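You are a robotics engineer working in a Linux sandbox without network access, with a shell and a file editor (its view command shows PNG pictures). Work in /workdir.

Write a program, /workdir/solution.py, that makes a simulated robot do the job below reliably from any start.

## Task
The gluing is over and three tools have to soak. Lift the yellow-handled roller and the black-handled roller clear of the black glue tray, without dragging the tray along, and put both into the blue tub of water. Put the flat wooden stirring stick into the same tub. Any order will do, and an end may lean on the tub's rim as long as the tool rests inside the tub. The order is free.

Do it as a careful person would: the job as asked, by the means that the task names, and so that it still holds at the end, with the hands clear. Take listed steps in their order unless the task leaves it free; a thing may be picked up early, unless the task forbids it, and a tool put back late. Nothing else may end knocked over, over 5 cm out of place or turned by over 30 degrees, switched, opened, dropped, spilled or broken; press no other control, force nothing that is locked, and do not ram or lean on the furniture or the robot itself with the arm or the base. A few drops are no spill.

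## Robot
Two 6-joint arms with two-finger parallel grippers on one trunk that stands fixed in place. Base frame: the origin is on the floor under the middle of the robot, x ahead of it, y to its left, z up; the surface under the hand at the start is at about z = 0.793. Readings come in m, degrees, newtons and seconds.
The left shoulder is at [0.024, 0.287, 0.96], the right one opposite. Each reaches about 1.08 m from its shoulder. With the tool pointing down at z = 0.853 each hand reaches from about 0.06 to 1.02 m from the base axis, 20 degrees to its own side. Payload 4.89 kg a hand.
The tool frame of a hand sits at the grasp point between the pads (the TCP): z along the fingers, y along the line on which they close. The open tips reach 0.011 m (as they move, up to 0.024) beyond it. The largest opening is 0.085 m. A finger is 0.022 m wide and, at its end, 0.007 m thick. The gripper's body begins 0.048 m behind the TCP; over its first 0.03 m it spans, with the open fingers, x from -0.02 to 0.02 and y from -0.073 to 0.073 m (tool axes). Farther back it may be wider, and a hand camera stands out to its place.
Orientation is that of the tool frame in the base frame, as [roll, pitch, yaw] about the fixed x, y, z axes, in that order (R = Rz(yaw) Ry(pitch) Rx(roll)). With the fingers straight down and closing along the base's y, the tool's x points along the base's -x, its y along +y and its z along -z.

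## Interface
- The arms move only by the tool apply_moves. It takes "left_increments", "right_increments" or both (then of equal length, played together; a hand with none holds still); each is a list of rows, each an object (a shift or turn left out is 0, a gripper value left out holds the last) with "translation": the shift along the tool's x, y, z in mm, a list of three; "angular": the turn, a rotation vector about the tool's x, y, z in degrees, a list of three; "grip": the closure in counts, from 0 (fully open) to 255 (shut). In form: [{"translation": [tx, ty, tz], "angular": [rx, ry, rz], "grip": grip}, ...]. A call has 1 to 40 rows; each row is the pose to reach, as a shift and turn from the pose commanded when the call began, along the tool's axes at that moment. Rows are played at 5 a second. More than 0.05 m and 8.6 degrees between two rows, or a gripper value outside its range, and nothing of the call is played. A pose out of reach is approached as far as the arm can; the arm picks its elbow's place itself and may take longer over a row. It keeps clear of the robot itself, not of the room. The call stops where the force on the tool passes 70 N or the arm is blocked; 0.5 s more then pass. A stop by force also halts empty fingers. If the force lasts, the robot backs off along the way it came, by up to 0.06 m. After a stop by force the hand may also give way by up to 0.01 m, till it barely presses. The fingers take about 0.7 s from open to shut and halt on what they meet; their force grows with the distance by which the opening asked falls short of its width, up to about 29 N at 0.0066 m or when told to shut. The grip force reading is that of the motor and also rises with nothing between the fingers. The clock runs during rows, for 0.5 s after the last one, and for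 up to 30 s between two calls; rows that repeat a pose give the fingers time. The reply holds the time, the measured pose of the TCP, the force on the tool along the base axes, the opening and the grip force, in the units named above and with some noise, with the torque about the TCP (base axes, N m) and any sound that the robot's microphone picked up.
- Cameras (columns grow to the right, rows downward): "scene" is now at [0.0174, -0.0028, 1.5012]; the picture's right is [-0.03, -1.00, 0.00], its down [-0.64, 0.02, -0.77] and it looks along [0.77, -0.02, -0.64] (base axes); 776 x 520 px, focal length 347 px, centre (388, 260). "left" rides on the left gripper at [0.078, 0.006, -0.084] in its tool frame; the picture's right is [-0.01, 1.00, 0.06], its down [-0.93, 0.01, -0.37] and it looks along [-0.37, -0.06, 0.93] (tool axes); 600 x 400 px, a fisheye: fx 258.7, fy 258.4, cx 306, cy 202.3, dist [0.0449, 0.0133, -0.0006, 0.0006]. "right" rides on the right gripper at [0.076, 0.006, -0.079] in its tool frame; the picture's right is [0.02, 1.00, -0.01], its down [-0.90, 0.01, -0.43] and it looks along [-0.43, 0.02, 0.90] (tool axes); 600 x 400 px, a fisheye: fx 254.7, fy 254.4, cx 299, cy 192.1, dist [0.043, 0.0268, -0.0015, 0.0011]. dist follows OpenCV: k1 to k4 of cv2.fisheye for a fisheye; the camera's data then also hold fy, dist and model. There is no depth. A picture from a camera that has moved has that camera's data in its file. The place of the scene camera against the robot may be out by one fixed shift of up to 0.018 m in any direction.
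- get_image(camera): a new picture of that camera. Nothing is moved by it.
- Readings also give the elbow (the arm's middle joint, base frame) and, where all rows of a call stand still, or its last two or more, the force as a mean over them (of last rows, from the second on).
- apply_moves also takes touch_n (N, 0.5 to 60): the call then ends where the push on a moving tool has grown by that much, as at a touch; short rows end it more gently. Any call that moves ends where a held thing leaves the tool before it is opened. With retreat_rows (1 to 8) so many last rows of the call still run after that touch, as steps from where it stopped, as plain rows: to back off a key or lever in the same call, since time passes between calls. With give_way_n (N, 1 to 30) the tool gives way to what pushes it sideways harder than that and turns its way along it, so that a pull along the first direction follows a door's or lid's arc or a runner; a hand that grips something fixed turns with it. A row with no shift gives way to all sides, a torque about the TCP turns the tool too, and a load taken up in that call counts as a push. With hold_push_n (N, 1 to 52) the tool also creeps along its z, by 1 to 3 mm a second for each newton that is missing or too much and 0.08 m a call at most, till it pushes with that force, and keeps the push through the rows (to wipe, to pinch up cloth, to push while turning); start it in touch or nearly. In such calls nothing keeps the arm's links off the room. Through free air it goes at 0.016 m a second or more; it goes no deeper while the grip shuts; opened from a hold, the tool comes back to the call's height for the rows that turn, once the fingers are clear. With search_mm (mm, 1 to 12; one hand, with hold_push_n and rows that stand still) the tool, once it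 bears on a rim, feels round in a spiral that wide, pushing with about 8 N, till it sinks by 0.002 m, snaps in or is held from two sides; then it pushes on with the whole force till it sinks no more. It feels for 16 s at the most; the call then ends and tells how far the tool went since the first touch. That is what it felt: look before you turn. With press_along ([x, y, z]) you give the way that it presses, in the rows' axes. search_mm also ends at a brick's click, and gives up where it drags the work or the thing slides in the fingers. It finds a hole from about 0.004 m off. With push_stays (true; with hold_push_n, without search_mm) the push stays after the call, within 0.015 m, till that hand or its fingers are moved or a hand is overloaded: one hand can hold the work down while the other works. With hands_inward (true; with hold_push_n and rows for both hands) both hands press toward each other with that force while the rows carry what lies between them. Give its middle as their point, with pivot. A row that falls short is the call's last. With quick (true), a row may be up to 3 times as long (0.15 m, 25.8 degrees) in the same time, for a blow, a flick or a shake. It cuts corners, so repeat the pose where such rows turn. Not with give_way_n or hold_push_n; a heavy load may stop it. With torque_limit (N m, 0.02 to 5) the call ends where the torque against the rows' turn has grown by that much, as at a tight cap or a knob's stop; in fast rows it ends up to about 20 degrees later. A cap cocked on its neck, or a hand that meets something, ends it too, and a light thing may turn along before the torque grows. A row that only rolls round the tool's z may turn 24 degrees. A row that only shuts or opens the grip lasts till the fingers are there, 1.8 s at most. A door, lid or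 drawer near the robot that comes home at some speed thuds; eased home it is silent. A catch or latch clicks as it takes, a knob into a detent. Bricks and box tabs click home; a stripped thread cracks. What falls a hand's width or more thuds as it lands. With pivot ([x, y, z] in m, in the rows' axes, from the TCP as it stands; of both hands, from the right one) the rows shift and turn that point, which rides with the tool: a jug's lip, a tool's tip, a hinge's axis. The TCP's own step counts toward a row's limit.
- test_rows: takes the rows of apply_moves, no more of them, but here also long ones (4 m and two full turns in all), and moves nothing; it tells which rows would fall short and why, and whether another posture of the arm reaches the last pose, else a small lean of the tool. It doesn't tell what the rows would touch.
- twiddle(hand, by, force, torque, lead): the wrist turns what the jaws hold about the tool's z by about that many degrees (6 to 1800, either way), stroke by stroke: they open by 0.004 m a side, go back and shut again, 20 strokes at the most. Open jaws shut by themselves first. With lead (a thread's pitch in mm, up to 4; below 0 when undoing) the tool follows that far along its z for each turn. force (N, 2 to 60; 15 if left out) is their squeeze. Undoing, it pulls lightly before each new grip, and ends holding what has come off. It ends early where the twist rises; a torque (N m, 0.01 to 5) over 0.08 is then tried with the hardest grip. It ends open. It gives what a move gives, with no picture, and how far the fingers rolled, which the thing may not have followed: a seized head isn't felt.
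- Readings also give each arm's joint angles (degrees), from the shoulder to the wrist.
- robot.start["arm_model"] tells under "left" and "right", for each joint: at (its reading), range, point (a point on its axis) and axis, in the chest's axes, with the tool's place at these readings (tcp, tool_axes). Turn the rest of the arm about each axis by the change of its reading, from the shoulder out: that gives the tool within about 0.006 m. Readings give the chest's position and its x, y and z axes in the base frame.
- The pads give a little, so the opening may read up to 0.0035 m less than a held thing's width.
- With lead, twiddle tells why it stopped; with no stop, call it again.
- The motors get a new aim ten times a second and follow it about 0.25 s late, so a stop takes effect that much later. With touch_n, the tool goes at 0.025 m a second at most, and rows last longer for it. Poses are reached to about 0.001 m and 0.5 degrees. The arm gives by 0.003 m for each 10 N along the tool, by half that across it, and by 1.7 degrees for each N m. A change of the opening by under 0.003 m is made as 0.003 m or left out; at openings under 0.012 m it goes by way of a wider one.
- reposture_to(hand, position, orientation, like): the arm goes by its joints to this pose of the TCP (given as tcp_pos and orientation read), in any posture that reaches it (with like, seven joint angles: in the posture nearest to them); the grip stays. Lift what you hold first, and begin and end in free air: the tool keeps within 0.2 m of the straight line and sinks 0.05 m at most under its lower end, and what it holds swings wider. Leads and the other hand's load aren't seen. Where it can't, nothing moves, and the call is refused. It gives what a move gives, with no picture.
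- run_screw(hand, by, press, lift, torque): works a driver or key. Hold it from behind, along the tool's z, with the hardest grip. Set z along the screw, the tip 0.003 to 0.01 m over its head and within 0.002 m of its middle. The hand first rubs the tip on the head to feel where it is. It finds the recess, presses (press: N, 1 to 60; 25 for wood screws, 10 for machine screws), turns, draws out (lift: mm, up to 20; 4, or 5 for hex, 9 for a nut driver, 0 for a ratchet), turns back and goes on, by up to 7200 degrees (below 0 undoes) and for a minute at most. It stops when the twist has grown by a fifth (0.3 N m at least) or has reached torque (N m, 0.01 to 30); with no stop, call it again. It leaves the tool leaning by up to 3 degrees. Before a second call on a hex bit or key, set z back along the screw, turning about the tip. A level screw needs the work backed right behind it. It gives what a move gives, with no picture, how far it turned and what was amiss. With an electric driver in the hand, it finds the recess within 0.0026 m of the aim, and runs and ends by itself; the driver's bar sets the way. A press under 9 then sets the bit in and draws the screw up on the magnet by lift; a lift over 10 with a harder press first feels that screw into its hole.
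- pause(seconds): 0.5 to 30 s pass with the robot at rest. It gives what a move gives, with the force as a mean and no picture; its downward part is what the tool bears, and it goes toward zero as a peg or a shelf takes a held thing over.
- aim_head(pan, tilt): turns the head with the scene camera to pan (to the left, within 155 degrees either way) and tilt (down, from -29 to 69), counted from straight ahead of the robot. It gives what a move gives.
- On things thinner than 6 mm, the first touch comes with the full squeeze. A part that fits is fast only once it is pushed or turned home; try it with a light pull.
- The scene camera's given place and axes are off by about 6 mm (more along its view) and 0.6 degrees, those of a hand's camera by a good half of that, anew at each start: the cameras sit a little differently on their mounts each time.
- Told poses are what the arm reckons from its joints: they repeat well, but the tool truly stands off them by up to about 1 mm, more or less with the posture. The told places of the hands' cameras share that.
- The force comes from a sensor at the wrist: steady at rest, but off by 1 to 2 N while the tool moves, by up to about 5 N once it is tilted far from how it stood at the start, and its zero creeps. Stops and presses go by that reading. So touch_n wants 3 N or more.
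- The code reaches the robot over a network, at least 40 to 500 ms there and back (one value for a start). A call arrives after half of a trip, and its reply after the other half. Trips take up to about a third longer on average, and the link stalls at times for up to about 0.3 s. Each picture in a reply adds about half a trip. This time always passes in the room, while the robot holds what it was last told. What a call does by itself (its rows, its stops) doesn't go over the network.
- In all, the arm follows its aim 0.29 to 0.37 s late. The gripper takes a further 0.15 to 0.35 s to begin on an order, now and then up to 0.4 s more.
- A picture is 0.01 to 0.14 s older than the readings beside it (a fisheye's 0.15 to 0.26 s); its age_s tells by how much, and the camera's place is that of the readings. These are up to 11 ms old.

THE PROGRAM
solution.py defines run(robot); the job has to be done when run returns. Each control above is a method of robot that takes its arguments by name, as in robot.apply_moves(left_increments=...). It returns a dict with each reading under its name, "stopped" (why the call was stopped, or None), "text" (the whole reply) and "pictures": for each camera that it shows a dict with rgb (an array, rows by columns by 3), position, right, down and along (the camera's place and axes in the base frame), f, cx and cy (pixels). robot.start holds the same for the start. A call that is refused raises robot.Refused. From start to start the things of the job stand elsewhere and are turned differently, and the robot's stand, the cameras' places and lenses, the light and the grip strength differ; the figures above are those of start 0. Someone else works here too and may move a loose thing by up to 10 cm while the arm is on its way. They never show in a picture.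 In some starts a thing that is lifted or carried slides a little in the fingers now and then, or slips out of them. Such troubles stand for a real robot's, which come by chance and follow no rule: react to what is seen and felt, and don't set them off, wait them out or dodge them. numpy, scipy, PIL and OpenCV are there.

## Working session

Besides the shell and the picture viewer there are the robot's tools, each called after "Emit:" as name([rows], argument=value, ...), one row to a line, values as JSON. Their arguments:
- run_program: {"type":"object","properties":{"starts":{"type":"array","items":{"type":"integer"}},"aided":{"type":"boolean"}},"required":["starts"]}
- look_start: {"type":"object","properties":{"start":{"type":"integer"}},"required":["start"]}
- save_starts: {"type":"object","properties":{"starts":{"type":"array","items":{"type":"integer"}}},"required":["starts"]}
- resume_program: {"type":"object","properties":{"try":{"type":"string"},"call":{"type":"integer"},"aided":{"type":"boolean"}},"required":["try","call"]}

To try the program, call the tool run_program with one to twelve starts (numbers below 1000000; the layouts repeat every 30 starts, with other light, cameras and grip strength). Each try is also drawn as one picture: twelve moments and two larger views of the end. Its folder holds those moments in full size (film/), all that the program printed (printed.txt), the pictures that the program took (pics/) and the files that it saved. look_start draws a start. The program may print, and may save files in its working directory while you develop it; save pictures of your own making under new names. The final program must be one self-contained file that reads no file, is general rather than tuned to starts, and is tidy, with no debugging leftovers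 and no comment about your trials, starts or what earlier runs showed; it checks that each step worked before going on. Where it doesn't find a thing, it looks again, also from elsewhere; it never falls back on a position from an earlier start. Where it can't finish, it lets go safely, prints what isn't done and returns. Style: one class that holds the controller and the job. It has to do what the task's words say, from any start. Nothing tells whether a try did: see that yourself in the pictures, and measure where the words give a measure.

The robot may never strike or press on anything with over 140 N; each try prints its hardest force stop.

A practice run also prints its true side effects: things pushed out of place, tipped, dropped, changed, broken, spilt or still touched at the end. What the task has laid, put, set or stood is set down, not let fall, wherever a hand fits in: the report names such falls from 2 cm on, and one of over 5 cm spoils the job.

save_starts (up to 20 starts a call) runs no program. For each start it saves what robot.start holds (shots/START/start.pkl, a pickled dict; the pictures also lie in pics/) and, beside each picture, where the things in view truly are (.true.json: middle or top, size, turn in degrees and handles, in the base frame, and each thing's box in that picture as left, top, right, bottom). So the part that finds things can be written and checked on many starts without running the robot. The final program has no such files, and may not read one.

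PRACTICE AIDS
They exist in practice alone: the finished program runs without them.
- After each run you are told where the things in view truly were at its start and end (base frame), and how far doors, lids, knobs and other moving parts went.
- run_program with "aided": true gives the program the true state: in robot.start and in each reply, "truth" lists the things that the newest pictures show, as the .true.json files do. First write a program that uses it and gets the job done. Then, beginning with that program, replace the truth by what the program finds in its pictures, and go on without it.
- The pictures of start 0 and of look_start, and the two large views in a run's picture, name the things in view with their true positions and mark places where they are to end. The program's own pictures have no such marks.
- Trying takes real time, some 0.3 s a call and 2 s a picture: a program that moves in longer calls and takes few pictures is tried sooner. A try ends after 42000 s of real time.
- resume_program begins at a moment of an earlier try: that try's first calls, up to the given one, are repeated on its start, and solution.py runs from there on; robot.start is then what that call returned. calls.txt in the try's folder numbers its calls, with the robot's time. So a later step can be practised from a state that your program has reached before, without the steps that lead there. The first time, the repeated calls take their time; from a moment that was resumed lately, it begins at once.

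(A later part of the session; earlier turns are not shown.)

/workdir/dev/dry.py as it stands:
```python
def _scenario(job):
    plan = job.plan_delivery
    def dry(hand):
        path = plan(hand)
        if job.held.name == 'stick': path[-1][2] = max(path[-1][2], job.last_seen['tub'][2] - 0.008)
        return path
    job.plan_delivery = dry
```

```bash
cd /workdir/dev && wc -l head.py job.py debug.py dry.py rec.py && cat head.py
```

```text
  513 head.py
  643 job.py
   57 debug.py
    7 dry.py
   30 rec.py
 1250 total
"""Put the stirring stick and the two glue rollers into the rinsing tub.

A pose is [x, y, z, heading, pitch, roll] in metres and degrees, with x ahead,
y to the left and z up; a positive pitch lowers the x axis.  A hand's x points
away from its camera, and a roller's x from the middle of its handle to its nap.
Things are found by fitting their outlines and colours to the cameras' pictures.
"""
from itertools import product
from types import SimpleNamespace

import cv2
import numpy as np
from scipy.spatial import cKDTree
from scipy.spatial.transform import Rotation

SIDE = {"left": 1, "right": -1}
HAND_TO_TOOL = np.diag([-1.0, 1.0, -1.0])
FULL_OPENING = 0.0853
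ROUGH_BENCH_HEIGHT = 0.793
TRAVEL_HEIGHT = 0.33                     # over the bench: the fingers clear the gift box
TRAVEL_REACH = 0.79                      # from the shoulder, at that height
ROCKING_ANGLE = 22
ATTEMPTS = 4                             # for each tool in each of two rounds

TOOLS = ("stick", "black", "yellow")
LABELS = {"tub": "the tub", "stick": "the stirring stick",
          "black": "the black-handled roller", "yellow": "the yellow-handled roller"}

TUB_HALF = np.array([0.097, 0.077])      # inside, along and across
TUB_LIP = 0.005
TUB_HEIGHT = 0.080
WATER_LEVEL = -0.046                     # from the rim
STICK_HALF = np.array([0.095, 0.009, 0.002])
HANDLE_HALF = 0.058
HANDLE_RADIUS = 0.009
NAP_REACH = 0.187                        # from the handle's middle to the nap's axis
NAP_RADIUS = 0.017
NAP_HALF = {"black": 0.049, "yellow": 0.024}
BOX_HALF = np.array([0.134, 0.136, 0.136])      # the pink gift box

COLOURS = ("blue", "not blue", "yellow", "black", "pale", "wood", "ground", "pink")


# ---------------------------------------------------------------- geometry

def wrap(angle, period=360.0):
    return (angle + period / 2) % period - period / 2


def ramp(value, low, high):
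    return np.clip((value - low) / (high - low), 0.0, 1.0)


def unit(vectors):
    return vectors / (np.linalg.norm(vectors, axis=-1, keepdims=True) + 1e-9)


def ahead(headings):
    angles = np.radians(headings)
    return np.stack([np.cos(angles), np.sin(angles), 0 * angles], -1)


def pose_at(point, heading=0.0, pitch=0.0, roll=0.0):
    return np.array([*point, heading, pitch, roll], float)


def at_height(pose, z):
    return np.array([*pose[:2], z, *pose[3:]], float)


def raised(poses, height):
    return poses + pose_at((0, 0, height))


def axes_of(poses):
    angles = poses[..., 3:]
    return Rotation.from_euler("ZYX", angles.reshape(-1, 3), degrees=True).as_matrix().reshape(*angles.shape, 3)


def pose_from(points, axes):
    return np.concatenate([points, Rotation.from_matrix(axes).as_euler("ZYX", degrees=True)], -1)


def placed(pose, points):
    """Points of a thing's own frame, in the frame that its pose is given in."""
    return np.asarray(points, float) @ axes_of(pose).T + pose[:3]


def placed_at_each(poses, points):
    return points @ np.swapaxes(axes_of(poses), -1, -2) + poses[..., None, :3]


def local(pose, points):
    return (np.asarray(points, float) - pose[:3]) @ axes_of(pose)


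def compose(outer, inner):
    return pose_from(axes_of(outer) @ inner[:3] + outer[..., :3], axes_of(outer) @ axes_of(inner))


def invert(pose):
    return pose_from(local(pose, np.zeros(3)), axes_of(pose).T)


def along_path(corners, spacing):
    """Points along a polyline, no farther apart than spacing."""
    corners = np.asarray(corners, float)
    parts = [np.linspace(a, b, int(np.ceil(np.linalg.norm((b - a)[:3]) / spacing)), endpoint=False)
             for a, b in zip(corners, corners[1:])]
    return np.vstack(parts + [corners[-1:]])


def tip_reach(opening):
    """How far the finger tips stand beyond the grasp point."""
    return np.interp(opening, [0.0, 0.018, 0.030, 0.040, 0.055, FULL_OPENING],
                     [0.0245, 0.0242, 0.0236, 0.0227, 0.0203, 0.011])


# ---------------------------------------------------------------- shapes
# An outline is a table of short strokes.  Columns: both ends (6), the axis of a
# round part (3), both ends' offsets across the line of sight (2) and along it
# (2), the normal of the face that has to be in sight (3) and a weight.

def sharp_edge(corners, spacing, weight=1.0, facing=(0, 0, 0)):
    points = along_path(corners, spacing)
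    return [[*a, *b, *unit(b - a), 0, 0, 0, 0, *facing, weight] for a, b in zip(points, points[1:])]


def round_sides(corners, spacing, weight=1.0):
    """Both silhouettes of a round part; each corner is x, y, z and radius."""
    points = along_path(corners, spacing)
    return [[*a[:3], *b[:3], *unit((b - a)[:3]), side * a[3], side * b[3], 0, 0, 0, 0, 0, weight]
            for a, b in zip(points, points[1:]) for side in (1, -1)]


def round_end(centre, outward, radius, weight=1.0):
    angles = np.radians([-50, -15, 15, 50])
    return [[*centre, *centre, *outward, *radius * np.sin(pair), *radius * np.cos(pair), 0, 0, 0, weight]
            for pair in zip(angles, angles[1:])]


def patch(colour, corners, spacing, weight):
    points = along_path(corners, spacing)
    return [[*point, COLOURS.index(colour), weight / len(points)] for point in points]


def shape(strokes, patches):
    return SimpleNamespace(strokes=np.array(strokes, np.float32), patches=np.array(patches, np.float32))


def rectangle(half, z=0.0):
    return [(half[0] * a, half[1] * b, z) for a, b in ((1, 1), (-1, 1), (-1, -1), (1, -1), (1, 1))]


def fingers_shape():
    """The pads of the open hand, as its own camera sees them."""
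    strokes, patches = [], []
    for side in (1, -1):
        inner, outer = side * FULL_OPENING / 2, side * (FULL_OPENING / 2 + 0.007)
        strokes += sharp_edge([(0.011, inner, 0.024), (0.011, inner, -0.011),
                               (-0.011, inner, -0.011), (-0.011, outer, -0.011)], 0.0025)
        strokes += sharp_edge([(-0.011, outer, -0.011), (-0.011, outer, 0.0265),
                               (-0.011, inner, 0.0265)], 0.0025, 0.5)
        patches += patch("black", [(0.004, inner, -0.006), (0.004, inner, 0.020)], 0.005, 0.1)
    return shape(strokes, patches)


def tub_shape():
    """The tub about the middle of its rim."""
    strokes = sharp_edge(rectangle(TUB_HALF + TUB_LIP), 0.016) + sharp_edge(rectangle(TUB_HALF), 0.016, 0.6)
    foot = np.array(rectangle(TUB_HALF + 0.003, -TUB_HEIGHT))
    for a, b in zip(foot, foot[1:]):
        strokes += sharp_edge([a, b], 0.024, facing=unit((a + b) * [1, 1, 0]))
    return shape(strokes, patch("blue", rectangle(TUB_HALF + TUB_LIP / 2), 0.03, 0.35)
                 + patch("blue", rectangle(TUB_HALF - 0.008), 0.04, 0.35)
                 + patch("not blue", rectangle(TUB_HALF + TUB_LIP * 1.4), 0.03, 0.25))


def stick_shape():
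    length, width, top = STICK_HALF
    strokes, patches = [], patch("wood", [(-0.085, 0, top), (0.085, 0, top)], 0.02, 0.3)
    for sign in (1, -1):
        strokes += sharp_edge([(0.007 - length, sign * width, top), (length - 0.007, sign * width, top)], 0.008)
        strokes += sharp_edge([(sign * length, -0.004, top), (sign * length, 0.004, top)], 0.003, 1.5)
        for end in (1, -1):      # a line that runs on past the end is not the stick
            strokes += sharp_edge([(end * (length + 0.008), sign * width, top),
                                   (end * (length + 0.032), sign * width, top)], 0.009, -0.7)
        patches += patch("ground", [(-0.08, sign * 0.018, 0), (0.08, sign * 0.018, 0)], 0.03, 0.1)
    return shape(strokes, patches)


def roller_parts(colour):
    """Handle, wire and nap as lines of x, y, z and radius."""
    half = NAP_HALF[colour]
    handle = [(-HANDLE_HALF, 0, 0, 0.007), (0, 0, 0, 0.012), (HANDLE_HALF, 0, 0, 0.008)]
    wire = [(x, y, 0, 0.002) for x, y in
            ((HANDLE_HALF, 0), (0.112, 0), (0.152, -half - 0.013), (NAP_REACH - 0.005, -half - 0.013))]
    nap = [(NAP_REACH, -half, 0, NAP_RADIUS), (NAP_REACH, half, 0, NAP_RADIUS)]
    return handle, wire, nap


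def roller_shape(colour):
    handle, wire, nap = roller_parts(colour)
    strokes = round_sides(handle, 0.01) + round_sides(wire, 0.014, 0.8) + round_sides(nap, 0.0125)
    strokes += round_end(handle[0][:3], (-1, 0, 0), handle[0][3], 1.5)
    strokes += round_end(handle[-1][:3], (1, 0, 0), handle[-1][3])
    strokes += round_end(nap[0][:3], (0, -1, 0), NAP_RADIUS) + round_end(nap[1][:3], (0, 1, 0), NAP_RADIUS)
    inset = NAP_HALF[colour] - 0.008
    return shape(strokes, patch(colour, [(-0.052, 0, 0), (0.052, 0, 0)], 0.011, 0.6)
                 + patch("pale", [(NAP_REACH, -inset, 0), (NAP_REACH, inset, 0)], 0.012, 0.2))


def box_shape():
    """The gift box about its middle, with its open side at the back."""
    depth, width, height = BOX_HALF
    mouth = [(-depth, y, z) for y, z, _ in rectangle((width, height))]
    strokes = sharp_edge(mouth, 0.02) + sharp_edge(rectangle((depth, width), height), 0.03)
    for side in (1, -1):
        strokes += sharp_edge([(-depth, side * width, -height), (depth, side * width, -height),
                               (depth, side * width, height)], 0.03, facing=(0, side, 0))
    return shape(strokes, patch("pink", rectangle(BOX_HALF - 0.015, height), 0.04, 0.4)
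                 + patch("pink", [(-depth, -0.12, 0.003 - height), (-depth, 0.12, 0.003 - height)], 0.02, 0.2))


SHAPES = {"fingers": fingers_shape(), "box": box_shape(), "tub": tub_shape(), "stick": stick_shape(),
          "black": roller_shape("black"), "yellow": roller_shape("yellow")}


# ---------------------------------------------------------------- vision

def to_pixels(view, rays):
    """Columns and rows of directions that are given in the camera's axes."""
    x, y, z = np.moveaxis(rays, -1, 0)
    if view.dist is None:
        scale = 1 / np.maximum(z, 1e-4)
    else:
        radius = np.hypot(x, y) + 1e-9
        angle = np.arctan2(radius, z)
        square = np.minimum(angle * angle, 2.5)
        k1, k2, k3, k4 = view.dist
        scale = angle * (1 + square * (k1 + square * (k2 + square * (k3 + square * k4)))) / radius
    return ((view.cx + view.fx * x * scale).astype(np.float32),
            (view.cy + view.fy * y * scale).astype(np.float32))


def project(view, points):
    return to_pixels(view, (points - view.eye) @ view.axes)


def sample(image, pixels):
    return cv2.remap(image, *pixels, cv2.INTER_LINEAR)


def level_grid(centre, half, z, cell):
    """Points of a level rectangle; rows run along x and columns along y."""
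    x, y = np.meshgrid(*(np.arange(c - h, c + h, cell) for c, h in zip(centre, half)), indexing="ij")
    return np.dstack([x, y, np.full_like(x, z)])


def tint(rgb):
    """Log brightness, red against green, and yellow against blue."""
    red, green, blue = np.moveaxis(np.log(rgb + 12.0), -1, 0)
    return np.stack([(red + green + blue) / 3, red - green, (red + green) / 2 - blue], -1)


def colour_maps(rgb, bench_tint):
    """How well each pixel suits each of COLOURS, judged against the bench's own colour."""
    light, red, yellow = np.moveaxis(tint(cv2.GaussianBlur(rgb, (0, 0), 0.8)) - bench_tint, -1, 0)
    blue = ramp(-red - 0.5 * yellow, 0.32, 0.45)
    wood = ramp(abs(red - 0.02), 0.14, 0.08) * ramp(abs(yellow - 0.11), 0.30, 0.21) * ramp(light, -0.8, -0.5)
    maps = {"blue": blue, "not blue": 1 - blue, "wood": wood, "ground": np.maximum(blue, wood),
            "yellow": ramp(yellow - 2 * np.maximum(red - 0.2, 0), 0.28, 0.48),
            "black": ramp(light, -0.2, -0.55) * ramp(yellow, 0.2, 0.0) * (1 - blue),
            "pale": ramp(light, -0.45, 0.0) * (1 - blue),
            "pink": ramp(red, 0.02, 0.1) * ramp(yellow, -0.12, -0.24)}
    return np.dstack([maps[name] for name in COLOURS]).astype(np.float32)


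def edge_field(rgb, blur, valid):
    """Doubled direction (a unit vector) and strength over the grain of the edge at each pixel."""
    smooth = cv2.GaussianBlur(rgb, (0, 0), blur)
    dx, dy = cv2.Scharr(smooth, -1, 1, 0, scale=1 / 32), cv2.Scharr(smooth, -1, 0, 1, scale=1 / 32)
    doubled = np.dstack([(dy * dy - dx * dx).sum(2), -2 * (dx * dy).sum(2)])
    strength = np.sqrt(np.linalg.norm(doubled, axis=2))
    grain = np.percentile(strength[valid > 0.5], 30) if (valid > 0.5).any() else 0.0
    return unit(doubled), (strength / (0.6 + 1.5 * grain))[..., None]


def edge_maps(rgb, valid):
    """Edges for a wide search, for judging a fit and for polishing it."""
    direction, strength = edge_field(rgb, 1.0, valid)
    plain = direction * strength ** 2 / (1 + strength ** 2)
    return {"wide": cv2.GaussianBlur(plain, (0, 0), 2.5), "plain": plain,
            "sharp": direction * np.log1p(strength ** 2) / 4}


def outline(strokes, eyes):
    """Ends of the strokes as seen from each of the eyes, and whether they face that eye."""
    ends, axis = strokes[:, :6].reshape(-1, 2, 3), strokes[:, 6:9]
    sight = ends.mean(1) - eyes[:, None]
    across = unit(np.cross(axis, sight))
    behind = np.cross(axis, across) * np.sign((axis * sight).sum(-1, keepdims=True))
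    points = (ends + strokes[:, 9:11, None] * across[:, :, None] + strokes[:, 11:13, None] * behind[:, :, None])
    return points, (strokes[:, 13:16] * sight).sum(-1) <= 0


def evidence(view, form, poses, edges):
    """For each pose: edge agreement, edge weight in sight, colour agreement, colour weight in sight."""
    turned = np.swapaxes(axes_of(poses), 1, 2)
    eyes = (turned @ (view.eye - poses[:, :3])[..., None])[..., 0].astype(np.float32)
    cameras = (turned @ view.axes).astype(np.float32)
    points, facing = outline(form.strokes, eyes)
    column, row = to_pixels(view, (points.reshape(len(poses), -1, 3) - eyes[:, None]) @ cameras)
    middle = (column[:, ::2] + column[:, 1::2]) / 2, (row[:, ::2] + row[:, 1::2]) / 2
    dx, dy = column[:, ::2] - column[:, 1::2], row[:, ::2] - row[:, 1::2]
    field = sample(view.edges[edges], middle)
    agreement = (field[..., 0] * (dx * dx - dy * dy) + field[..., 1] * 2 * dx * dy) / (dx * dx + dy * dy + 1e-6)
    weight = form.strokes[:, 16]
    agreement = np.where(weight < 0, np.maximum(agreement, 0), agreement)
    weight = weight * facing * sample(view.valid, middle) / weight[weight > 0].sum()

    spots = to_pixels(view, (form.patches[:, :3] - eyes[:, None]) @ cameras)
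    suits = np.zeros_like(spots[0])
    for index in np.unique(form.patches[:, 3]).astype(int):
        own = form.patches[:, 3] == index
        suits[:, own] = sample(view.colours[index], spots)[:, own]
    share = form.patches[:, 4] * sample(view.valid, spots)
    return np.array([(agreement * weight).sum(1), np.maximum(weight, 0).sum(1), (suits * share).sum(1), share.sum(1)])


def merit(views, form, poses, edges):
    """Agreement beyond chance, so that what is out of sight counts neither way."""
    edge, edge_seen, colour, colour_seen = np.mean([evidence(view, form, poses, edges) for view in views], 0)
    return edge - 0.15 * edge_seen + colour - 0.5 * colour_seen


def judge(views, name, pose):
    """A sighting: the pose with its merit, its mean agreements and the share that was in sight."""
    form = SHAPES[name]
    edge, edge_seen, colour, colour_seen = np.mean([evidence(view, form, pose[None], "plain")[:, 0]
                                                    for view in views], 0)
    return SimpleNamespace(pose=pose, merit=merit(views, form, pose[None], "plain")[0], seen=edge_seen,
                           edge=edge / max(edge_seen, 0.1), colour=colour / max(colour_seen, 0.05))


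def climb(views, name, pose, spread, edges, rounds, anchor=None, slack=None):
    """Evolve a pose toward the best merit; slack is how far it may cheaply stray from the anchor."""
    random = np.random.default_rng(0)
    spread = np.asarray(spread, float)
    covariance, best, best_value = np.eye(6), pose, -np.inf
    shares = np.log(12.5 / np.arange(1, 13))
    shares /= shares.sum()
    for _ in range(rounds):
        steps = random.standard_normal((80, 6)) @ np.linalg.cholesky(covariance + 1e-9 * np.eye(6)).T
        steps[0] = 0
        poses = pose + steps * spread
        values = merit(views, SHAPES[name], poses, edges)
        if anchor is not None:
            values -= 0.01 * (((poses - anchor) / slack) ** 2).sum(1)
        order = np.argsort(-values)[:len(shares)]
        if values[order[0]] > best_value:
            best, best_value = poses[order[0]], values[order[0]]
        covariance = 0.4 * covariance + 0.6 * (steps[order].T * shares) @ steps[order]
        pose = shares @ poses[order]
    return best


def fit(views, name, guess, spread):
    """Refine a guess that may be out by about spread in each of its six figures."""
    spread = np.asarray(spread, float)
    slack = 2 * spread + 1e-6
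    starts = (guess, climb(views, name, guess, spread, "wide", 10, guess, slack))
    poses = [climb(views, name, start, spread * 0.4, "plain", 10, guess, slack) for start in starts]
    pose = max(poses, key=lambda pose: judge(views, name, pose).merit)
    return judge(views, name, climb(views, name, pose, spread * 0.15, "sharp", 12, guess, slack))


def best_fit(views, name, guesses, spread):
    return max((fit(views, name, guess, spread) for guess in guesses), key=lambda sighting: sighting.merit)


def convincing(sighting, edge=0.65, colour=0.75, seen=0.25):
    return sighting.edge > edge and sighting.colour > colour and sighting.seen > seen


def best_of(views, name, poses, count):
    """The likeliest of many poses."""
    values = np.concatenate([merit(views, SHAPES[name], part, "wide")
                             for part in np.array_split(poses, len(poses) // 2000 + 1)])
    return poses[np.argsort(-values)[:count]]


def scan(view, name, centre, half, z, count):
    """The likeliest level poses of a thing at height z within a rectangle, by template matching."""
    cell, bins, form = 0.002, 12, SHAPES[name]
    ends, facing = outline(form.strokes, np.array([[0, 0, 9.0]]))
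    ends, weights = ends[0, facing[0]], form.strokes[facing[0], 16]
    weights = weights / weights[weights > 0].sum()
    border = int(np.linalg.norm(ends, axis=2).max() / cell) + 2
    grid = level_grid(centre, np.add(half, border * cell), z, cell)
    pixels = project(view, grid)
    valid = cv2.erode(sample(view.valid, pixels), np.ones((3, 3)))
    direction, strength = edge_field(sample(cv2.GaussianBlur(view.rgb, (0, 0), 0.7), pixels), 0.7, valid)
    field = direction * strength ** 2 / (1 + strength ** 2)
    layers = [(cv2.dilate(field @ np.float32([np.cos(a), np.sin(a)]), np.ones((2, 2))) - 0.25) * valid
              for a in np.arange(bins) * 2 * np.pi / bins]
    layers += [(sample(colour, pixels) - 0.5) * valid for colour in view.colours]
    rows, columns = np.subtract(valid.shape, 2 * border)
    turns = ([(heading, 0, roll) for heading in range(-180, 180, 3) for roll in (0, 180)] if name in NAP_HALF
             else [(heading, 0, 0) for heading in range(-90, 90, 2)])
    best = np.full((rows, columns), -9, np.float32)
    best_turn = np.zeros((rows, columns), int)
    for index, turn in enumerate(turns):
        pose = pose_at((0, 0, 0), *turn)
        turned = placed(pose, ends)
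        run = turned[:, 1] - turned[:, 0]
        kinds = np.r_[np.round(np.arctan2(run[:, 0], run[:, 1]) * bins / np.pi) % bins, bins + form.patches[:, 3]]
        offsets = np.round(np.vstack([turned.mean(1), placed(pose, form.patches[:, :3])])[:, :2] / cell) + border
        total = np.zeros((rows, columns), np.float32)
        for kind, (i, j), weight in zip(kinds.astype(int), offsets.astype(int), np.r_[weights, form.patches[:, 4]]):
            cv2.scaleAdd(layers[kind][i:i + rows, j:j + columns], float(weight), total, total)
        best_turn[total > best] = index
        np.maximum(best, total, out=best)
    found = []
    for _ in range(count):
        i, j = np.unravel_index(best.argmax(), best.shape)
        found.append(pose_at(grid[i + border, j + border], *turns[best_turn[i, j]]))
        cv2.circle(best, (int(j), int(i)), 8, -9, -1)
    return found


def search(view, name, centre, half, bench):
    """The best sighting of a thing that lies on the bench, in the tray or across the tub."""
    if name == "tub":
        heights, count, spread = TUB_HEIGHT + np.linspace(-0.016, 0.016, 5), 1, (0.003, 0.003, 0.004, 1.5, 0, 0)
    elif name == "stick":
        heights, count, spread = (0.002, 0.082), 3, (0.004, 0.004, 0.006, 2, 3, 0)
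    else:
        heights, count, spread = (0.014, 0.053, 0.090), 3, (0.004, 0.004, 0.008, 2, 5, 4)
    guesses = [guess for height in heights for guess in scan(view, name, centre, half, bench + height, count)]
    return best_fit([view], name, guesses, spread)


def gripper_blocks(opening):
    """Corners of blocks, in the hand's frame, that cover the gripper in its own camera."""
    tip, gap = -tip_reach(opening), opening / 2
    knuckle = [(0.016, gap + 0.002, tip + 0.040), (0.016, gap + 0.034, tip + 0.040),
               (0.021, 0.012, 0.075), (0.021, 0.068, 0.075)]
    blocks = [[(0.011, gap, tip), (0.011, gap + 0.008, tip), (0.011, gap, tip + 0.038),
               (0.011, gap + 0.018, tip + 0.038), (0.008, gap + 0.014, tip + 0.012)], knuckle]
    blocks = [[(front * x, side * y, z) for x, y, z in block for front in (1, -1)]
              for block in blocks for side in (1, -1)]
    return [np.array(block) for block in blocks] + [np.array(list(product((-0.024, 0.03), (-0.04, 0.04), (0.06, 0.075))))]


def make_view(picture, bench_tint, hand=None, opening=None, shift=(0, 0, 0)):
    """A picture prepared for fitting: its camera's place corrected by shift, and its own gripper masked."""
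    rgb = picture["rgb"].astype(np.float32)
    fisheye = picture.get("model") == "fisheye"
    view = SimpleNamespace(
        rgb=rgb, hand=hand, eye=np.array(picture["position"], float),
        axes=np.column_stack([picture["right"], picture["down"], picture["along"]]),
        fx=picture["f"], fy=picture.get("fy", picture["f"]), cx=picture["cx"], cy=picture["cy"],
        dist=[float(k) for k in picture["dist"]] if fisheye else None)
    valid = np.ones(rgb.shape[:2], np.uint8)
    if fisheye:
        lit = np.argwhere(cv2.GaussianBlur(rgb.max(2), (0, 0), 2) > 20)[:, ::-1].astype(np.int32)
        valid = cv2.fillConvexPoly(valid * 0, cv2.convexHull(np.ascontiguousarray(lit)), 1)
    view.eye += shift if hand is None else axes_of(hand) @ shift
    if opening is not None:
        for block in gripper_blocks(opening):
            points = along_path([corner for pair in product(block, block) for corner in pair], 0.01)
            pixels = np.column_stack(project(view, placed(hand, points)))
            cv2.fillConvexPoly(valid, cv2.convexHull(pixels.round().astype(np.int32)), 0)
    view.valid = cv2.erode(valid, np.ones((5, 5)), borderValue=0).astype(np.float32)
    view.edges = edge_maps(rgb, view.valid)
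    if bench_tint is None:
        pixels = project(view, level_grid((0.58, -0.05), (0.12, 0.5), ROUGH_BENCH_HEIGHT, 0.005))
        bench_tint = commonest(tint(sample(cv2.blur(rgb, (5, 5)), pixels))[sample(view.valid, pixels) > 0.9])
    view.bench_tint = bench_tint
    view.colours = cv2.split(colour_maps(rgb, bench_tint))
    return view


def commonest(tints):
    """The middle of the largest cluster of tints."""
    middle = np.median(tints, 0)
    for _ in range(4):
        distance = np.linalg.norm((tints - middle) * [0.3, 1, 1], axis=1)
        middle = np.median(tints[distance <= np.median(distance)], 0)
    return middle


def seen_from(view, pose):
    """The same view with the frame of that pose as its world."""
    return SimpleNamespace(**{**vars(view), "eye": local(pose, view.eye), "axes": axes_of(pose).T @ view.axes})


def without(view, balls):
    """The same view with all masked that these balls (x, y, z, radius) hide."""
    valid = view.valid.copy()
    shell = unit(np.array(list(product((-1, 0, 1), repeat=3))))
    for ball in balls:
        pixels = np.column_stack(project(view, ball[:3] + (ball[3] + 0.002) * shell))
        cv2.fillConvexPoly(valid, cv2.convexHull(pixels.clip(-3000, 3000).round().astype(np.int32)), 0)
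    return SimpleNamespace(**{**vars(view), "valid": valid})


def within_rim(view, tub):
    """The same view with all masked that lies outside the tub's rim."""
    rim = np.column_stack(project(view, placed(tub, along_path(rectangle(TUB_HALF), 0.02))))
    window = cv2.fillPoly(np.zeros_like(view.valid), [rim.round().astype(np.int32)], 1)
    return SimpleNamespace(**{**vars(view), "valid": view.valid * window})
```

```bash
cd /workdir/dev && sed -n 1,420p job.py
```

```text
# ---------------------------------------------------------------- planning
# Bodies are chains of balls; a ball is x, y, z and radius.

def tool_balls(name):
    if name == "stick":
        return along_path([(-0.089, 0, 0, 0.009), (0.089, 0, 0, 0.009)], 0.015)
    handle, wire, _ = roller_parts(name)
    core = [(NAP_REACH, side * (NAP_HALF[name] - NAP_RADIUS), 0, NAP_RADIUS) for side in (1, -1)]
    corners = [(NAP_REACH + x, y, 0, 0.005) for x, y, _ in rectangle((NAP_RADIUS - 0.005, NAP_HALF[name] - 0.004))[1:]]
    return np.vstack([along_path(part, 0.012) for part in (handle, wire, core)] + corners)


def hand_balls(opening):
    fingers = [[(0, side * (opening / 2 + 0.002), -0.012, 0.012), (0, side * (opening / 2 + 0.016), 0.026, 0.018),
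                (0, side * (opening / 10 + 0.043), 0.066, 0.021)] for side in (1, -1)]
    wrist = [(0, 0, 0.09, 0.040), (0, 0, 0.15, 0.052), (0, 0, 0.30, 0.050)]
    camera = [(-0.078, 0, 0.105, 0.034), (-0.05, 0, 0.13, 0.034)]
    return np.vstack([along_path(part, 0.022) for part in (*fingers, wrist, camera)])


def balls_at(pose, balls):
    return np.column_stack([placed(pose, balls[:, :3]), balls[:, 3]])


def block_distance(points, half):
    """Signed distance from a block or a rectangle about the origin."""
    excess = abs(points) - half
    return np.linalg.norm(np.maximum(excess, 0), axis=-1) + np.minimum(excess.max(-1), 0)


def lack(values, wanted):
    return np.maximum(wanted - values, 0)


def leaning_poses(spacing, turn, least_span):
    """Poses in the tub's frame of a roller with its nap afloat and its handle on the rim, and the span between."""
    steps = [np.linspace(-half, half, int(2 * half / spacing) + 1) for half in TUB_HALF - NAP_RADIUS]
    grid = np.array(list(product(*steps, range(-180, 180, turn))))
    way = ahead(grid[:, 2])[:, :2]
    span = ((TUB_HALF + np.sign(way) * grid[:, :2]) / (abs(way) + 1e-9)).min(1)
    nap_height = WATER_LEVEL + 0.004
    pitch = np.degrees(np.arctan2(HANDLE_RADIUS - nap_height, span))
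    naps = np.column_stack([grid[:, :2], nap_height + 0 * span, grid[:, 2], pitch, 0 * span])
    return compose(naps[span > least_span], pose_at((-NAP_REACH, 0, 0))), span[span > least_span]


def resting_poses(name, roll, soaking):
    """Poses in the tub's frame at which a tool may be let go, and what each of them costs."""
    if name == "stick":
        return np.array([pose_at((0, 0, WATER_LEVEL + 0.002), heading) for heading in (35, -35, 145, -145)]), 0.0
    poses, span = leaning_poses(0.004, 5, 0.145)
    poses[:, 5] = roll
    balls = tool_balls(name)
    head = balls[balls[:, 0] > NAP_REACH - 0.04]
    walls = -block_distance(placed_at_each(poses, head[:, :3])[..., :2], TUB_HALF) - head[:, 3]
    cost = lack(span, 0.18)
    neighbour = soaking.get("black", soaking.get("yellow"))
    if neighbour is None:       # lengthwise and to one side, so that the other roller fits in head to tail
        sideways = (poses[:, :3] * axes_of(poses)[:, :, 1]).sum(1)
        cost += 0.004 * abs(wrap(poses[:, 3], 180)) - 0.7 * sideways
    else:
        cost += 0.0006 * lack(abs(wrap(poses[:, 3] - neighbour[3])), 135)
    fits = walls.min(1) > 0.003
    return poses[fits], cost[fits]


def rests_inside(name, pose):
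    """Whether a tool at this pose in the tub's frame has its weight in the tub and reaches down into it."""
    low, middle = placed(pose, [(0, 0, 0)] * 2 if name == "stick" else [(NAP_REACH, 0, 0), (HANDLE_HALF, 0, 0)])
    return low[2] < -0.015 and max(block_distance(point[:2], TUB_HALF) for point in (low, middle)) < 0


def grasp_pose(thing, offset, near_heading):
    """The hand astride a thing, offset along it and heading whichever way is nearer."""
    heading = near_heading + wrap(thing[3] - near_heading, 180)
    pitch = np.clip(thing[4] * np.cos(np.radians(heading - thing[3])), -25, 25)
    return raised(pose_at(placed(thing, (offset, 0, 0)), heading, pitch), 0.004)


def steps_between(start, end, step, turn):
    change = end - start
    count = max(1, np.linalg.norm(change[:3]) / step, abs(change[3:]).sum() / turn)
    return list(np.linspace(start, end, int(np.ceil(count)) + 1)[1:])


def nearer_hand(point):
    return "left" if point[1] > 0.03 else "right"


# ---------------------------------------------------------------- the job

class Setback(Exception):
    """A step did not work."""


class SoakingJob:
    """Drives the robot, and keeps track of where things are."""

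    def __init__(self, robot):
        self.robot = robot
        self.readings = robot.start
        self.camera_shift = {camera: np.zeros(3) for camera in ("scene", *SIDE)}
        self.bench_tint = {}
        self.bench = ROUGH_BENCH_HEIGHT
        self.clutter = None         # points of the bench's plane that are not bare bench
        self.box = None
        self.last_seen = {}         # poses of the tub and the tools
        self.soaking = {}           # poses of the tools in the tub, in its frame
        self.held = None            # name, pose in the hand, and the hand's pose where it was taken
        self.missed_grips = dict.fromkeys(TOOLS, 0)

    # ---- moving

    def pose(self, hand):
        """The hand's pose, its heading counting whole turns of the wrist."""
        axes = Rotation.from_euler("xyz", self.readings[f"{hand}_orientation"], degrees=True).as_matrix()
        pose = pose_from(self.readings[f"{hand}_tcp_pos"], axes @ HAND_TO_TOOL)
        joints = self.readings[f"{hand}_joint angles"]
        wrist = SIDE[hand] * (joints[-1] - joints[0])
        pose[3] = wrist + wrap(pose[3] - wrist)
        return pose

    def opening(self, hand):
        return self.readings[f"{hand}_grip_width"]

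    def joints(self, hand):
        """Where the arm's joints are, from the shoulder to the wrist."""
        model = self.robot.start["arm_model"][hand]
        points = np.array(model["point"], float)
        turns = np.subtract(self.readings[f"{hand}_joint angles"], model["at"])[:, None] * model["axis"]
        for index in reversed(range(len(points))):
            turn = Rotation.from_rotvec(turns[index], degrees=True)
            points[index:] = turn.apply(points[index:] - points[index]) + points[index]
        return points @ self.readings["chest axes"] + self.readings["chest position"]

    def rows(self, hand, poses):
        start = self.pose(hand)
        tool = axes_of(start) @ HAND_TO_TOOL
        return {f"{hand}_increments": [
            {"translation": (1000 * (pose[:3] - start[:3]) @ tool).tolist(),
             "angular": Rotation.from_matrix(tool.T @ axes_of(pose) @ HAND_TO_TOOL).as_rotvec(degrees=True).tolist()}
            for pose in poses]}

    def reaches(self, hand, *waypoints):
        """Whether the arm can follow the waypoints and has some turn of the wrist to spare at their end."""
        spare = pose_at((0, 0, 0), 5)
        path = [self.pose(hand), *waypoints, waypoints[-1] + spare, waypoints[-1] - spare]
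        poses = [pose for a, b in zip(path, path[1:]) for pose in steps_between(a, b, 0.3, 60)]
        return f"{hand} hand would fall short" not in self.robot.test_rows(**self.rows(hand, poses))

    def move(self, hand, *waypoints, step=None, touch=None):
        """Go through the waypoints in straight lines, halting at each.  Tells whether a touch ended the move."""
        top_step, turn = (0.025, 6) if self.held else (0.045, 8)
        path = [self.pose(hand), *waypoints]
        poses = [pose for a, b in zip(path, path[1:]) if not np.allclose(a, b)
                 for pose in (*steps_between(a, b, step or top_step, turn), b)]
        return self.play(hand, [*poses, path[-1]], touch)

    def play(self, hand, poses, touch=None):
        """Send one row for each pose, and check that the hand and its load got there."""
        for part in np.array_split(poses, (len(poses) + 39) // 40):
            self.readings = self.robot.apply_moves(**self.rows(hand, part), **({"touch_n": touch} if touch else {}))
            stopped = self.readings["stopped"]
            if self.held:
                self.check_grip(hand)
            if stopped and "as much as was asked" in stopped:
                return True
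            if stopped:
                raise Setback(stopped)
            if np.linalg.norm((self.pose(hand) - part[-1])[:3]) > 0.015:
                raise Setback(f"the {hand} hand did not get where it was sent")
        return False

    def grip(self, hand, opening):
        counts = int(round(255 * (1 - opening / FULL_OPENING)))
        self.readings = self.robot.apply_moves(**{f"{hand}_increments": [{"grip": counts}] * 2})

    def check_grip(self, hand):
        name = self.held.name
        self.last_seen[name] = compose(self.pose(hand), self.held.pose)
        if self.opening(hand) < 0.0015:
            self.held = None
            raise Setback(f"{LABELS[name]} is not in the fingers")
        if not 0.012 < self.opening(hand) < 0.027:
            raise Setback(f"{LABELS[name]} sits wrongly in the fingers")

    def overhead(self, hand, pose):
        """The upright hand in the free air over a pose, drawn in where the arm is too short for that."""
        arm = pose[:2] - self.joints(hand)[0, :2]
        spot = pose[:2] - unit(arm) * max(0, np.linalg.norm(arm) - TRAVEL_REACH)
        return pose_at((*spot, self.bench + TRAVEL_HEIGHT), pose[3])

    def go_over_top(self, hand, goal):
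        start = self.pose(hand)
        if abs((goal - start) / [0.01, 0.01, 0.02, 3, 3, 3]).max() > 1:
            self.move(hand, self.overhead(hand, start), self.overhead(hand, goal), goal)

    def park(self, hand):
        self.go_over_top(hand, pose_at((0.48, SIDE[hand] * 0.62, self.bench + TRAVEL_HEIGHT)))

    def travel(self, hand, goal):
        """Bring an empty hand to a goal by way of the free air, with the other arm out of its way."""
        self.park("left" if hand == "right" else "right")
        self.go_over_top(hand, goal)

    # ---- keeping clear

    def gaps(self, poses, opening):
        """For each pose: how near the hand and its load come to the tub, the rollers in it or the gift box."""
        balls = hand_balls(opening)
        if self.held:
            balls = np.vstack([balls, balls_at(self.held.pose, tool_balls(self.held.name))])
        points = placed_at_each(poses, balls[:, :3])
        in_tub = local(self.last_seen["tub"], points)
        beside = abs(block_distance(in_tub[..., :2], TUB_HALF + TUB_LIP / 2)) - TUB_LIP / 2
        gaps = np.hypot(np.maximum(beside, 0), np.maximum(in_tub[..., 2], 0))
        for name in NAP_HALF.keys() & self.soaking.keys():
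            roller = balls_at(self.soaking[name], tool_balls(name))
            distance, nearest = cKDTree(roller[:, :3]).query(in_tub)
            gaps = np.minimum(gaps, distance - roller[nearest, 3])
        if self.box is not None:
            gaps = np.minimum(gaps, block_distance(local(self.box, points), BOX_HALF) - 0.012)
        return (gaps - balls[:, 3]).min(-1)

    def room(self, points):
        """How far the bare bench extends round each point."""
        return self.clutter.query(points[..., :2])[0]

    def carrying_path(self, hand, end, *onward):
        """A clear way for the loaded hand to the end pose and on from it, or None if there is none in reach."""
        start = self.pose(hand)
        short_turn = wrap(end[3] - start[3])
        for turn in (short_turn, short_turn - np.copysign(360, short_turn)):
            heading = start[3] + turn
            last = [pose_at(pose[:3], heading + wrap(pose[3] - heading), *pose[4:]) for pose in (end, *onward)]
            first = pose_at((*start[:2], end[2]), start[3], *end[4:])
            paths = np.array([
                [first, *(pose_at((x, y + aside, end[2]), start[3] + share * turn, *end[4:]) for share in shares),
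                 last[0]]
                for x, y in (start[:2], (start[:2] + end[:2]) / 2, end[:2], self.last_seen["tub"][:2])
                for aside in (0, 0.08, -0.08, 0.18, -0.18) for shares in ((0.5, 0.5), (0, 1))])
            gaps = self.gaps(np.linspace(paths[:, :-1], paths[:, 1:], 20, axis=2), self.opening(hand))
            length = np.linalg.norm(np.diff(paths[..., :3], axis=1), axis=2).sum(1)
            best = np.argmin(length.round(3) + 20 * lack(gaps, 0.02).max((1, 2)) + 60 * lack(gaps, 0.02).mean((1, 2)))
            if gaps[best].min() > min(0.003, gaps[best, 0, 0] - 0.003) and self.reaches(hand, *paths[best, :-1], *last):
                return [*paths[best, :-1], *last]
        return None

    # ---- looking

    def picture(self, camera):
        return self.robot.get_image(camera=camera)["pictures"][camera]

    def look(self, camera):
        """A new view, with the robot's own hands masked."""
        own_hand = (self.pose(camera), self.opening(camera)) if camera in SIDE else ()
        view = make_view(self.picture(camera), self.bench_tint.get(camera), *own_hand, shift=self.camera_shift[camera])
        self.bench_tint[camera] = view.bench_tint
        return view if own_hand else without(view, np.vstack([self.arm_balls(hand) for hand in SIDE]))

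    def arm_balls(self, hand):
        pose = self.pose(hand)
        corners = [(*point, 0.07) for point in (*self.joints(hand)[3:6], placed(pose, (0, 0, 0.25)))]
        return np.vstack([along_path(corners, 0.04), balls_at(pose, hand_balls(self.opening(hand)))])

    def calibrate(self, hand):
        """Find where the hand's camera really sits from how it sees the fingers against the bench."""
        views = []
        for y in (0.24, 0.34):
            self.move(hand, pose_at((0.46, SIDE[hand] * y, self.bench + TRAVEL_HEIGHT), pitch=22))
            view = make_view(self.picture(hand), self.bench_tint.get(hand))
            self.bench_tint[hand] = view.bench_tint
            views.append(seen_from(view, self.pose(hand)))
        fingers = fit(views, "fingers", np.zeros(6), (0.005, 0.005, 0.005, 0, 0, 0))
        if convincing(fingers, edge=0.45, colour=0.3):
            self.camera_shift[hand] = -fingers.pose[:3]
        self.park(hand)

    def survey(self):
        """Calibrate the cameras, and find the tub, the obstacles and roughly where the tools are."""
        self.readings = self.robot.aim_head(pan=0, tilt=46)
        for hand in SIDE:
            self.calibrate(hand)
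        overview = self.look("scene")
        middle, half = (0.65, 0.0), (0.30, 0.62)
        self.last_seen["tub"] = search(overview, "tub", middle, half, self.bench).pose
        self.inspect_tub()
        tub = self.last_seen["tub"]
        self.bench = tub[2] - TUB_HEIGHT
        from_head = search(self.look("scene"), "tub", tub[:2], (0.04, 0.04), self.bench)
        if convincing(from_head, colour=0.6):
            self.camera_shift["scene"] = (tub - from_head.pose)[:3]
            overview.eye += self.camera_shift["scene"]

        stands = np.array([pose_at((x, y, self.bench + BOX_HALF[2]), heading) for x, y, heading in
                           product(np.arange(0.6, 1.15, 0.015), np.arange(-0.7, 0.5, 0.015), range(-30, 31, 6))])
        box = best_fit([overview], "box", best_of([overview], "box", stands, 3), (0.01, 0.01, 0, 3, 0, 0))
        self.box = box.pose if convincing(box, edge=0.4, colour=0.4) else None
        plane = level_grid(middle, (0.5, 0.9), self.bench, 0.006)
        bare = cv2.medianBlur(sample(overview.colours[COLOURS.index("wood")], project(overview, plane)), 3) > 0.5
        self.clutter = cKDTree(plane[~bare][:, :2])
        for name in TOOLS:
            self.last_seen[name] = search(overview, name, middle, half, self.bench).pose

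    def find(self, name):
        """Look for a thing from above where it was last seen, then from all over the bench."""
        hint = np.clip(self.last_seen[name][:2] + (0.04, 0), (0.45, -0.6), (0.85, 0.6))
        spots = sorted(product((0.55, 0.8), (-0.48, -0.16, 0.16, 0.48)), key=lambda spot: np.linalg.norm(spot - hint))
        for spot, heading in [(hint, 0), *((spot, 0) for spot in spots), (hint, 70), (hint, -70)]:
            hand = nearer_hand(spot)
            self.travel(hand, self.overhead(hand, pose_at((*spot, 0), heading)))
            sighting = search(self.look(hand), name, spot, (0.24, 0.26), self.bench)
            if convincing(sighting, edge=0.78 if name == "stick" else 0.65, seen=0.4 if name == "tub" else 0.6):
                self.last_seen[name] = sighting.pose
                return True
        return False

    def inspect_tub(self, newcomer=None):
        """Look into the tub, from more sides if a tool seems to be missing, and note what rests in it."""
        expected = {*self.soaking, newcomer} - {None}
        found = None
        for heading in (0, 75, -75):
            spot = self.last_seen["tub"][:3] + 0.01 * ahead(heading)
            hand = nearer_hand(spot)
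            lookout = at_height(pose_at(spot, heading), self.bench + 0.25)
            if self.gaps(lookout, FULL_OPENING) < 0.015:
                lookout = self.overhead(hand, lookout)
            self.travel(hand, lookout)
            view = self.look(hand)
            tub = search(view, "tub", self.last_seen["tub"][:2], (0.13, 0.13), self.bench)
            if convincing(tub, edge=0.65, colour=0.6, seen=0.4):
                self.note_tub(tub.pose)
                found = {**self.contents(view), **(found or {})}
                if expected <= found.keys():
                    break
            elif not self.find("tub"):
                break
        if found is None:
            raise Setback("the tub is not to be seen")
        self.soaking = found

    def note_tub(self, pose):
        """Both ends of the tub look alike, so its frame keeps the heading that is nearer to the old one."""
        heading = self.last_seen["tub"][3]
        self.last_seen["tub"] = pose_at(pose[:3], heading + wrap(pose[3] - heading, 180))

    def contents(self, view):
        """The tools that this view shows resting in the tub."""
        tub = self.last_seen["tub"]
        leaning, _ = leaning_poses(0.0075, 4, 0.1)
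        leaning = np.column_stack([placed(tub, leaning[:, :3]), leaning[:, 3:] + tub[3:]])
        found = {}
        for name in NAP_HALF:
            guesses = [guess for roll in (0, 60, 120, 180)
                       for guess in best_of([view], name, leaning + pose_at((0, 0, 0), roll=roll), 2)]
            roller = best_fit([view], name, guesses, (0.005, 0.005, 0.004, 3, 3, 14))
            if convincing(roller, colour=0.8, seen=0.6):
                found[name] = roller.pose
        rollers = [ball for name, pose in found.items() for ball in balls_at(pose, tool_balls(name))]
        water = within_rim(without(view, rollers), tub)
        guesses = scan(water, "stick", tub[:2], (0.06, 0.06), tub[2] + WATER_LEVEL, 4)
        stick = best_fit([water], "stick", guesses, (0.004, 0.004, 0.004, 2, 4, 0))
        if convincing(stick, edge=0.6, colour=0.53):
            found["stick"] = stick.pose
        poses = {name: compose(invert(tub), pose) for name, pose in found.items()}
        return {name: pose for name, pose in poses.items() if rests_inside(name, pose)}

    def refit(self, views, name, spread):
        """Make sure that a tool still lies where it was last seen, and refine its pose."""
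        sighting = fit(views, name, self.last_seen[name], spread)
        if not convincing(sighting, edge=0.75 if name == "stick" else 0.52):
            raise Setback(f"{LABELS[name]} is not where it was seen")
        self.last_seen[name] = sighting.pose

    def watch_load(self, hand, view):
        """See how the load sits in the fingers by now."""
        name = self.held.name
        guesses = [compose(pose_at((0, 0, 0), pitch=sag), self.held.pose) for sag in (0, 7, 14)]
        spread = (0.003, 0.0007, 0.003, 0.7, 2.5, 0) if name == "stick" else (0.003, 0.0007, 0.0012, 0.7, 2.5, 2)
        load = best_fit([seen_from(view, self.pose(hand))], name, guesses, spread)
        if not convincing(load, edge=0.35, colour=0.5, seen=0.1):
            raise Setback(f"{LABELS[name]} is not to be seen in the fingers")
        self.held.pose = load.pose

    def watch_tub(self, hand, view):
        """See whether the tub has been moved, as far as the arm and its load leave it in sight."""
        load = balls_at(compose(self.pose(hand), self.held.pose), tool_balls(self.held.name))
        views = [without(view, load), without(self.look("scene"), load)]
        known = self.last_seen["tub"]
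        guesses = [known, *scan(views[1], "tub", known[:2], (0.14, 0.14), known[2], 2)]
        sightings = [fit(views, "tub", guess, (0.004, 0.004, 0, 2, 0, 0)) for guess in guesses]
        unmoved, tub = sightings[0], max(sightings, key=lambda sighting: sighting.merit)
        if convincing(tub, edge=0.72, colour=0.65):
            if np.linalg.norm((tub.pose - known)[:2]) > 0.007 or abs(wrap(tub.pose[3] - known[3], 180)) > 3:
                self.note_tub(tub.pose)
        elif unmoved.seen > 0.3 and not convincing(unmoved, edge=0.5, colour=0.55):
            raise Setback("the tub is not where it was seen")

    # ---- picking up

    def choose_grasp(self, hand, name, opening):
        """Where along a tool and at which heading to take it.  After a missed grip another place is preferred."""
        thing = self.last_seen[name]
        reach, places = (0.08, (0, 0, 0.05, -0.05)) if name == "stick" else (0.04, (-0.025, -0.025, 0.03, -0.04))
        place = places[self.missed_grips[name] % len(places)]
        options = np.array(list(product(np.arange(-reach, reach + 0.001, 0.005),
                                        wrap(thing[3], 180) + np.array([0, 180, -180]))))
        grasps = np.array([grasp_pose(thing, *option) for option in options])
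        grasps[:, 2] = np.maximum(grasps[:, 2], self.bench + tip_reach(opening))
        gaps = np.minimum(self.gaps(np.linspace(grasps, raised(grasps, 0.1), 4), opening).min(0),
                          self.gaps(raised(grasps, 0.13), FULL_OPENING))
        cost = abs(options[:, 0] - place) + 0.0003 * abs(options[:, 1]) + 15 * lack(gaps, 0.005)
        if name == "stick":
            cost += 1.5 * lack(self.room(grasps), 0.07)
        for heading in dict.fromkeys(options[np.argsort(cost), 1]):
            best = np.argmin(np.where(options[:, 1] == heading, cost, np.inf))
            if self.reaches(hand, self.overhead(hand, grasps[best]), raised(grasps[best], 0.14), grasps[best]):
                return options[best]
```

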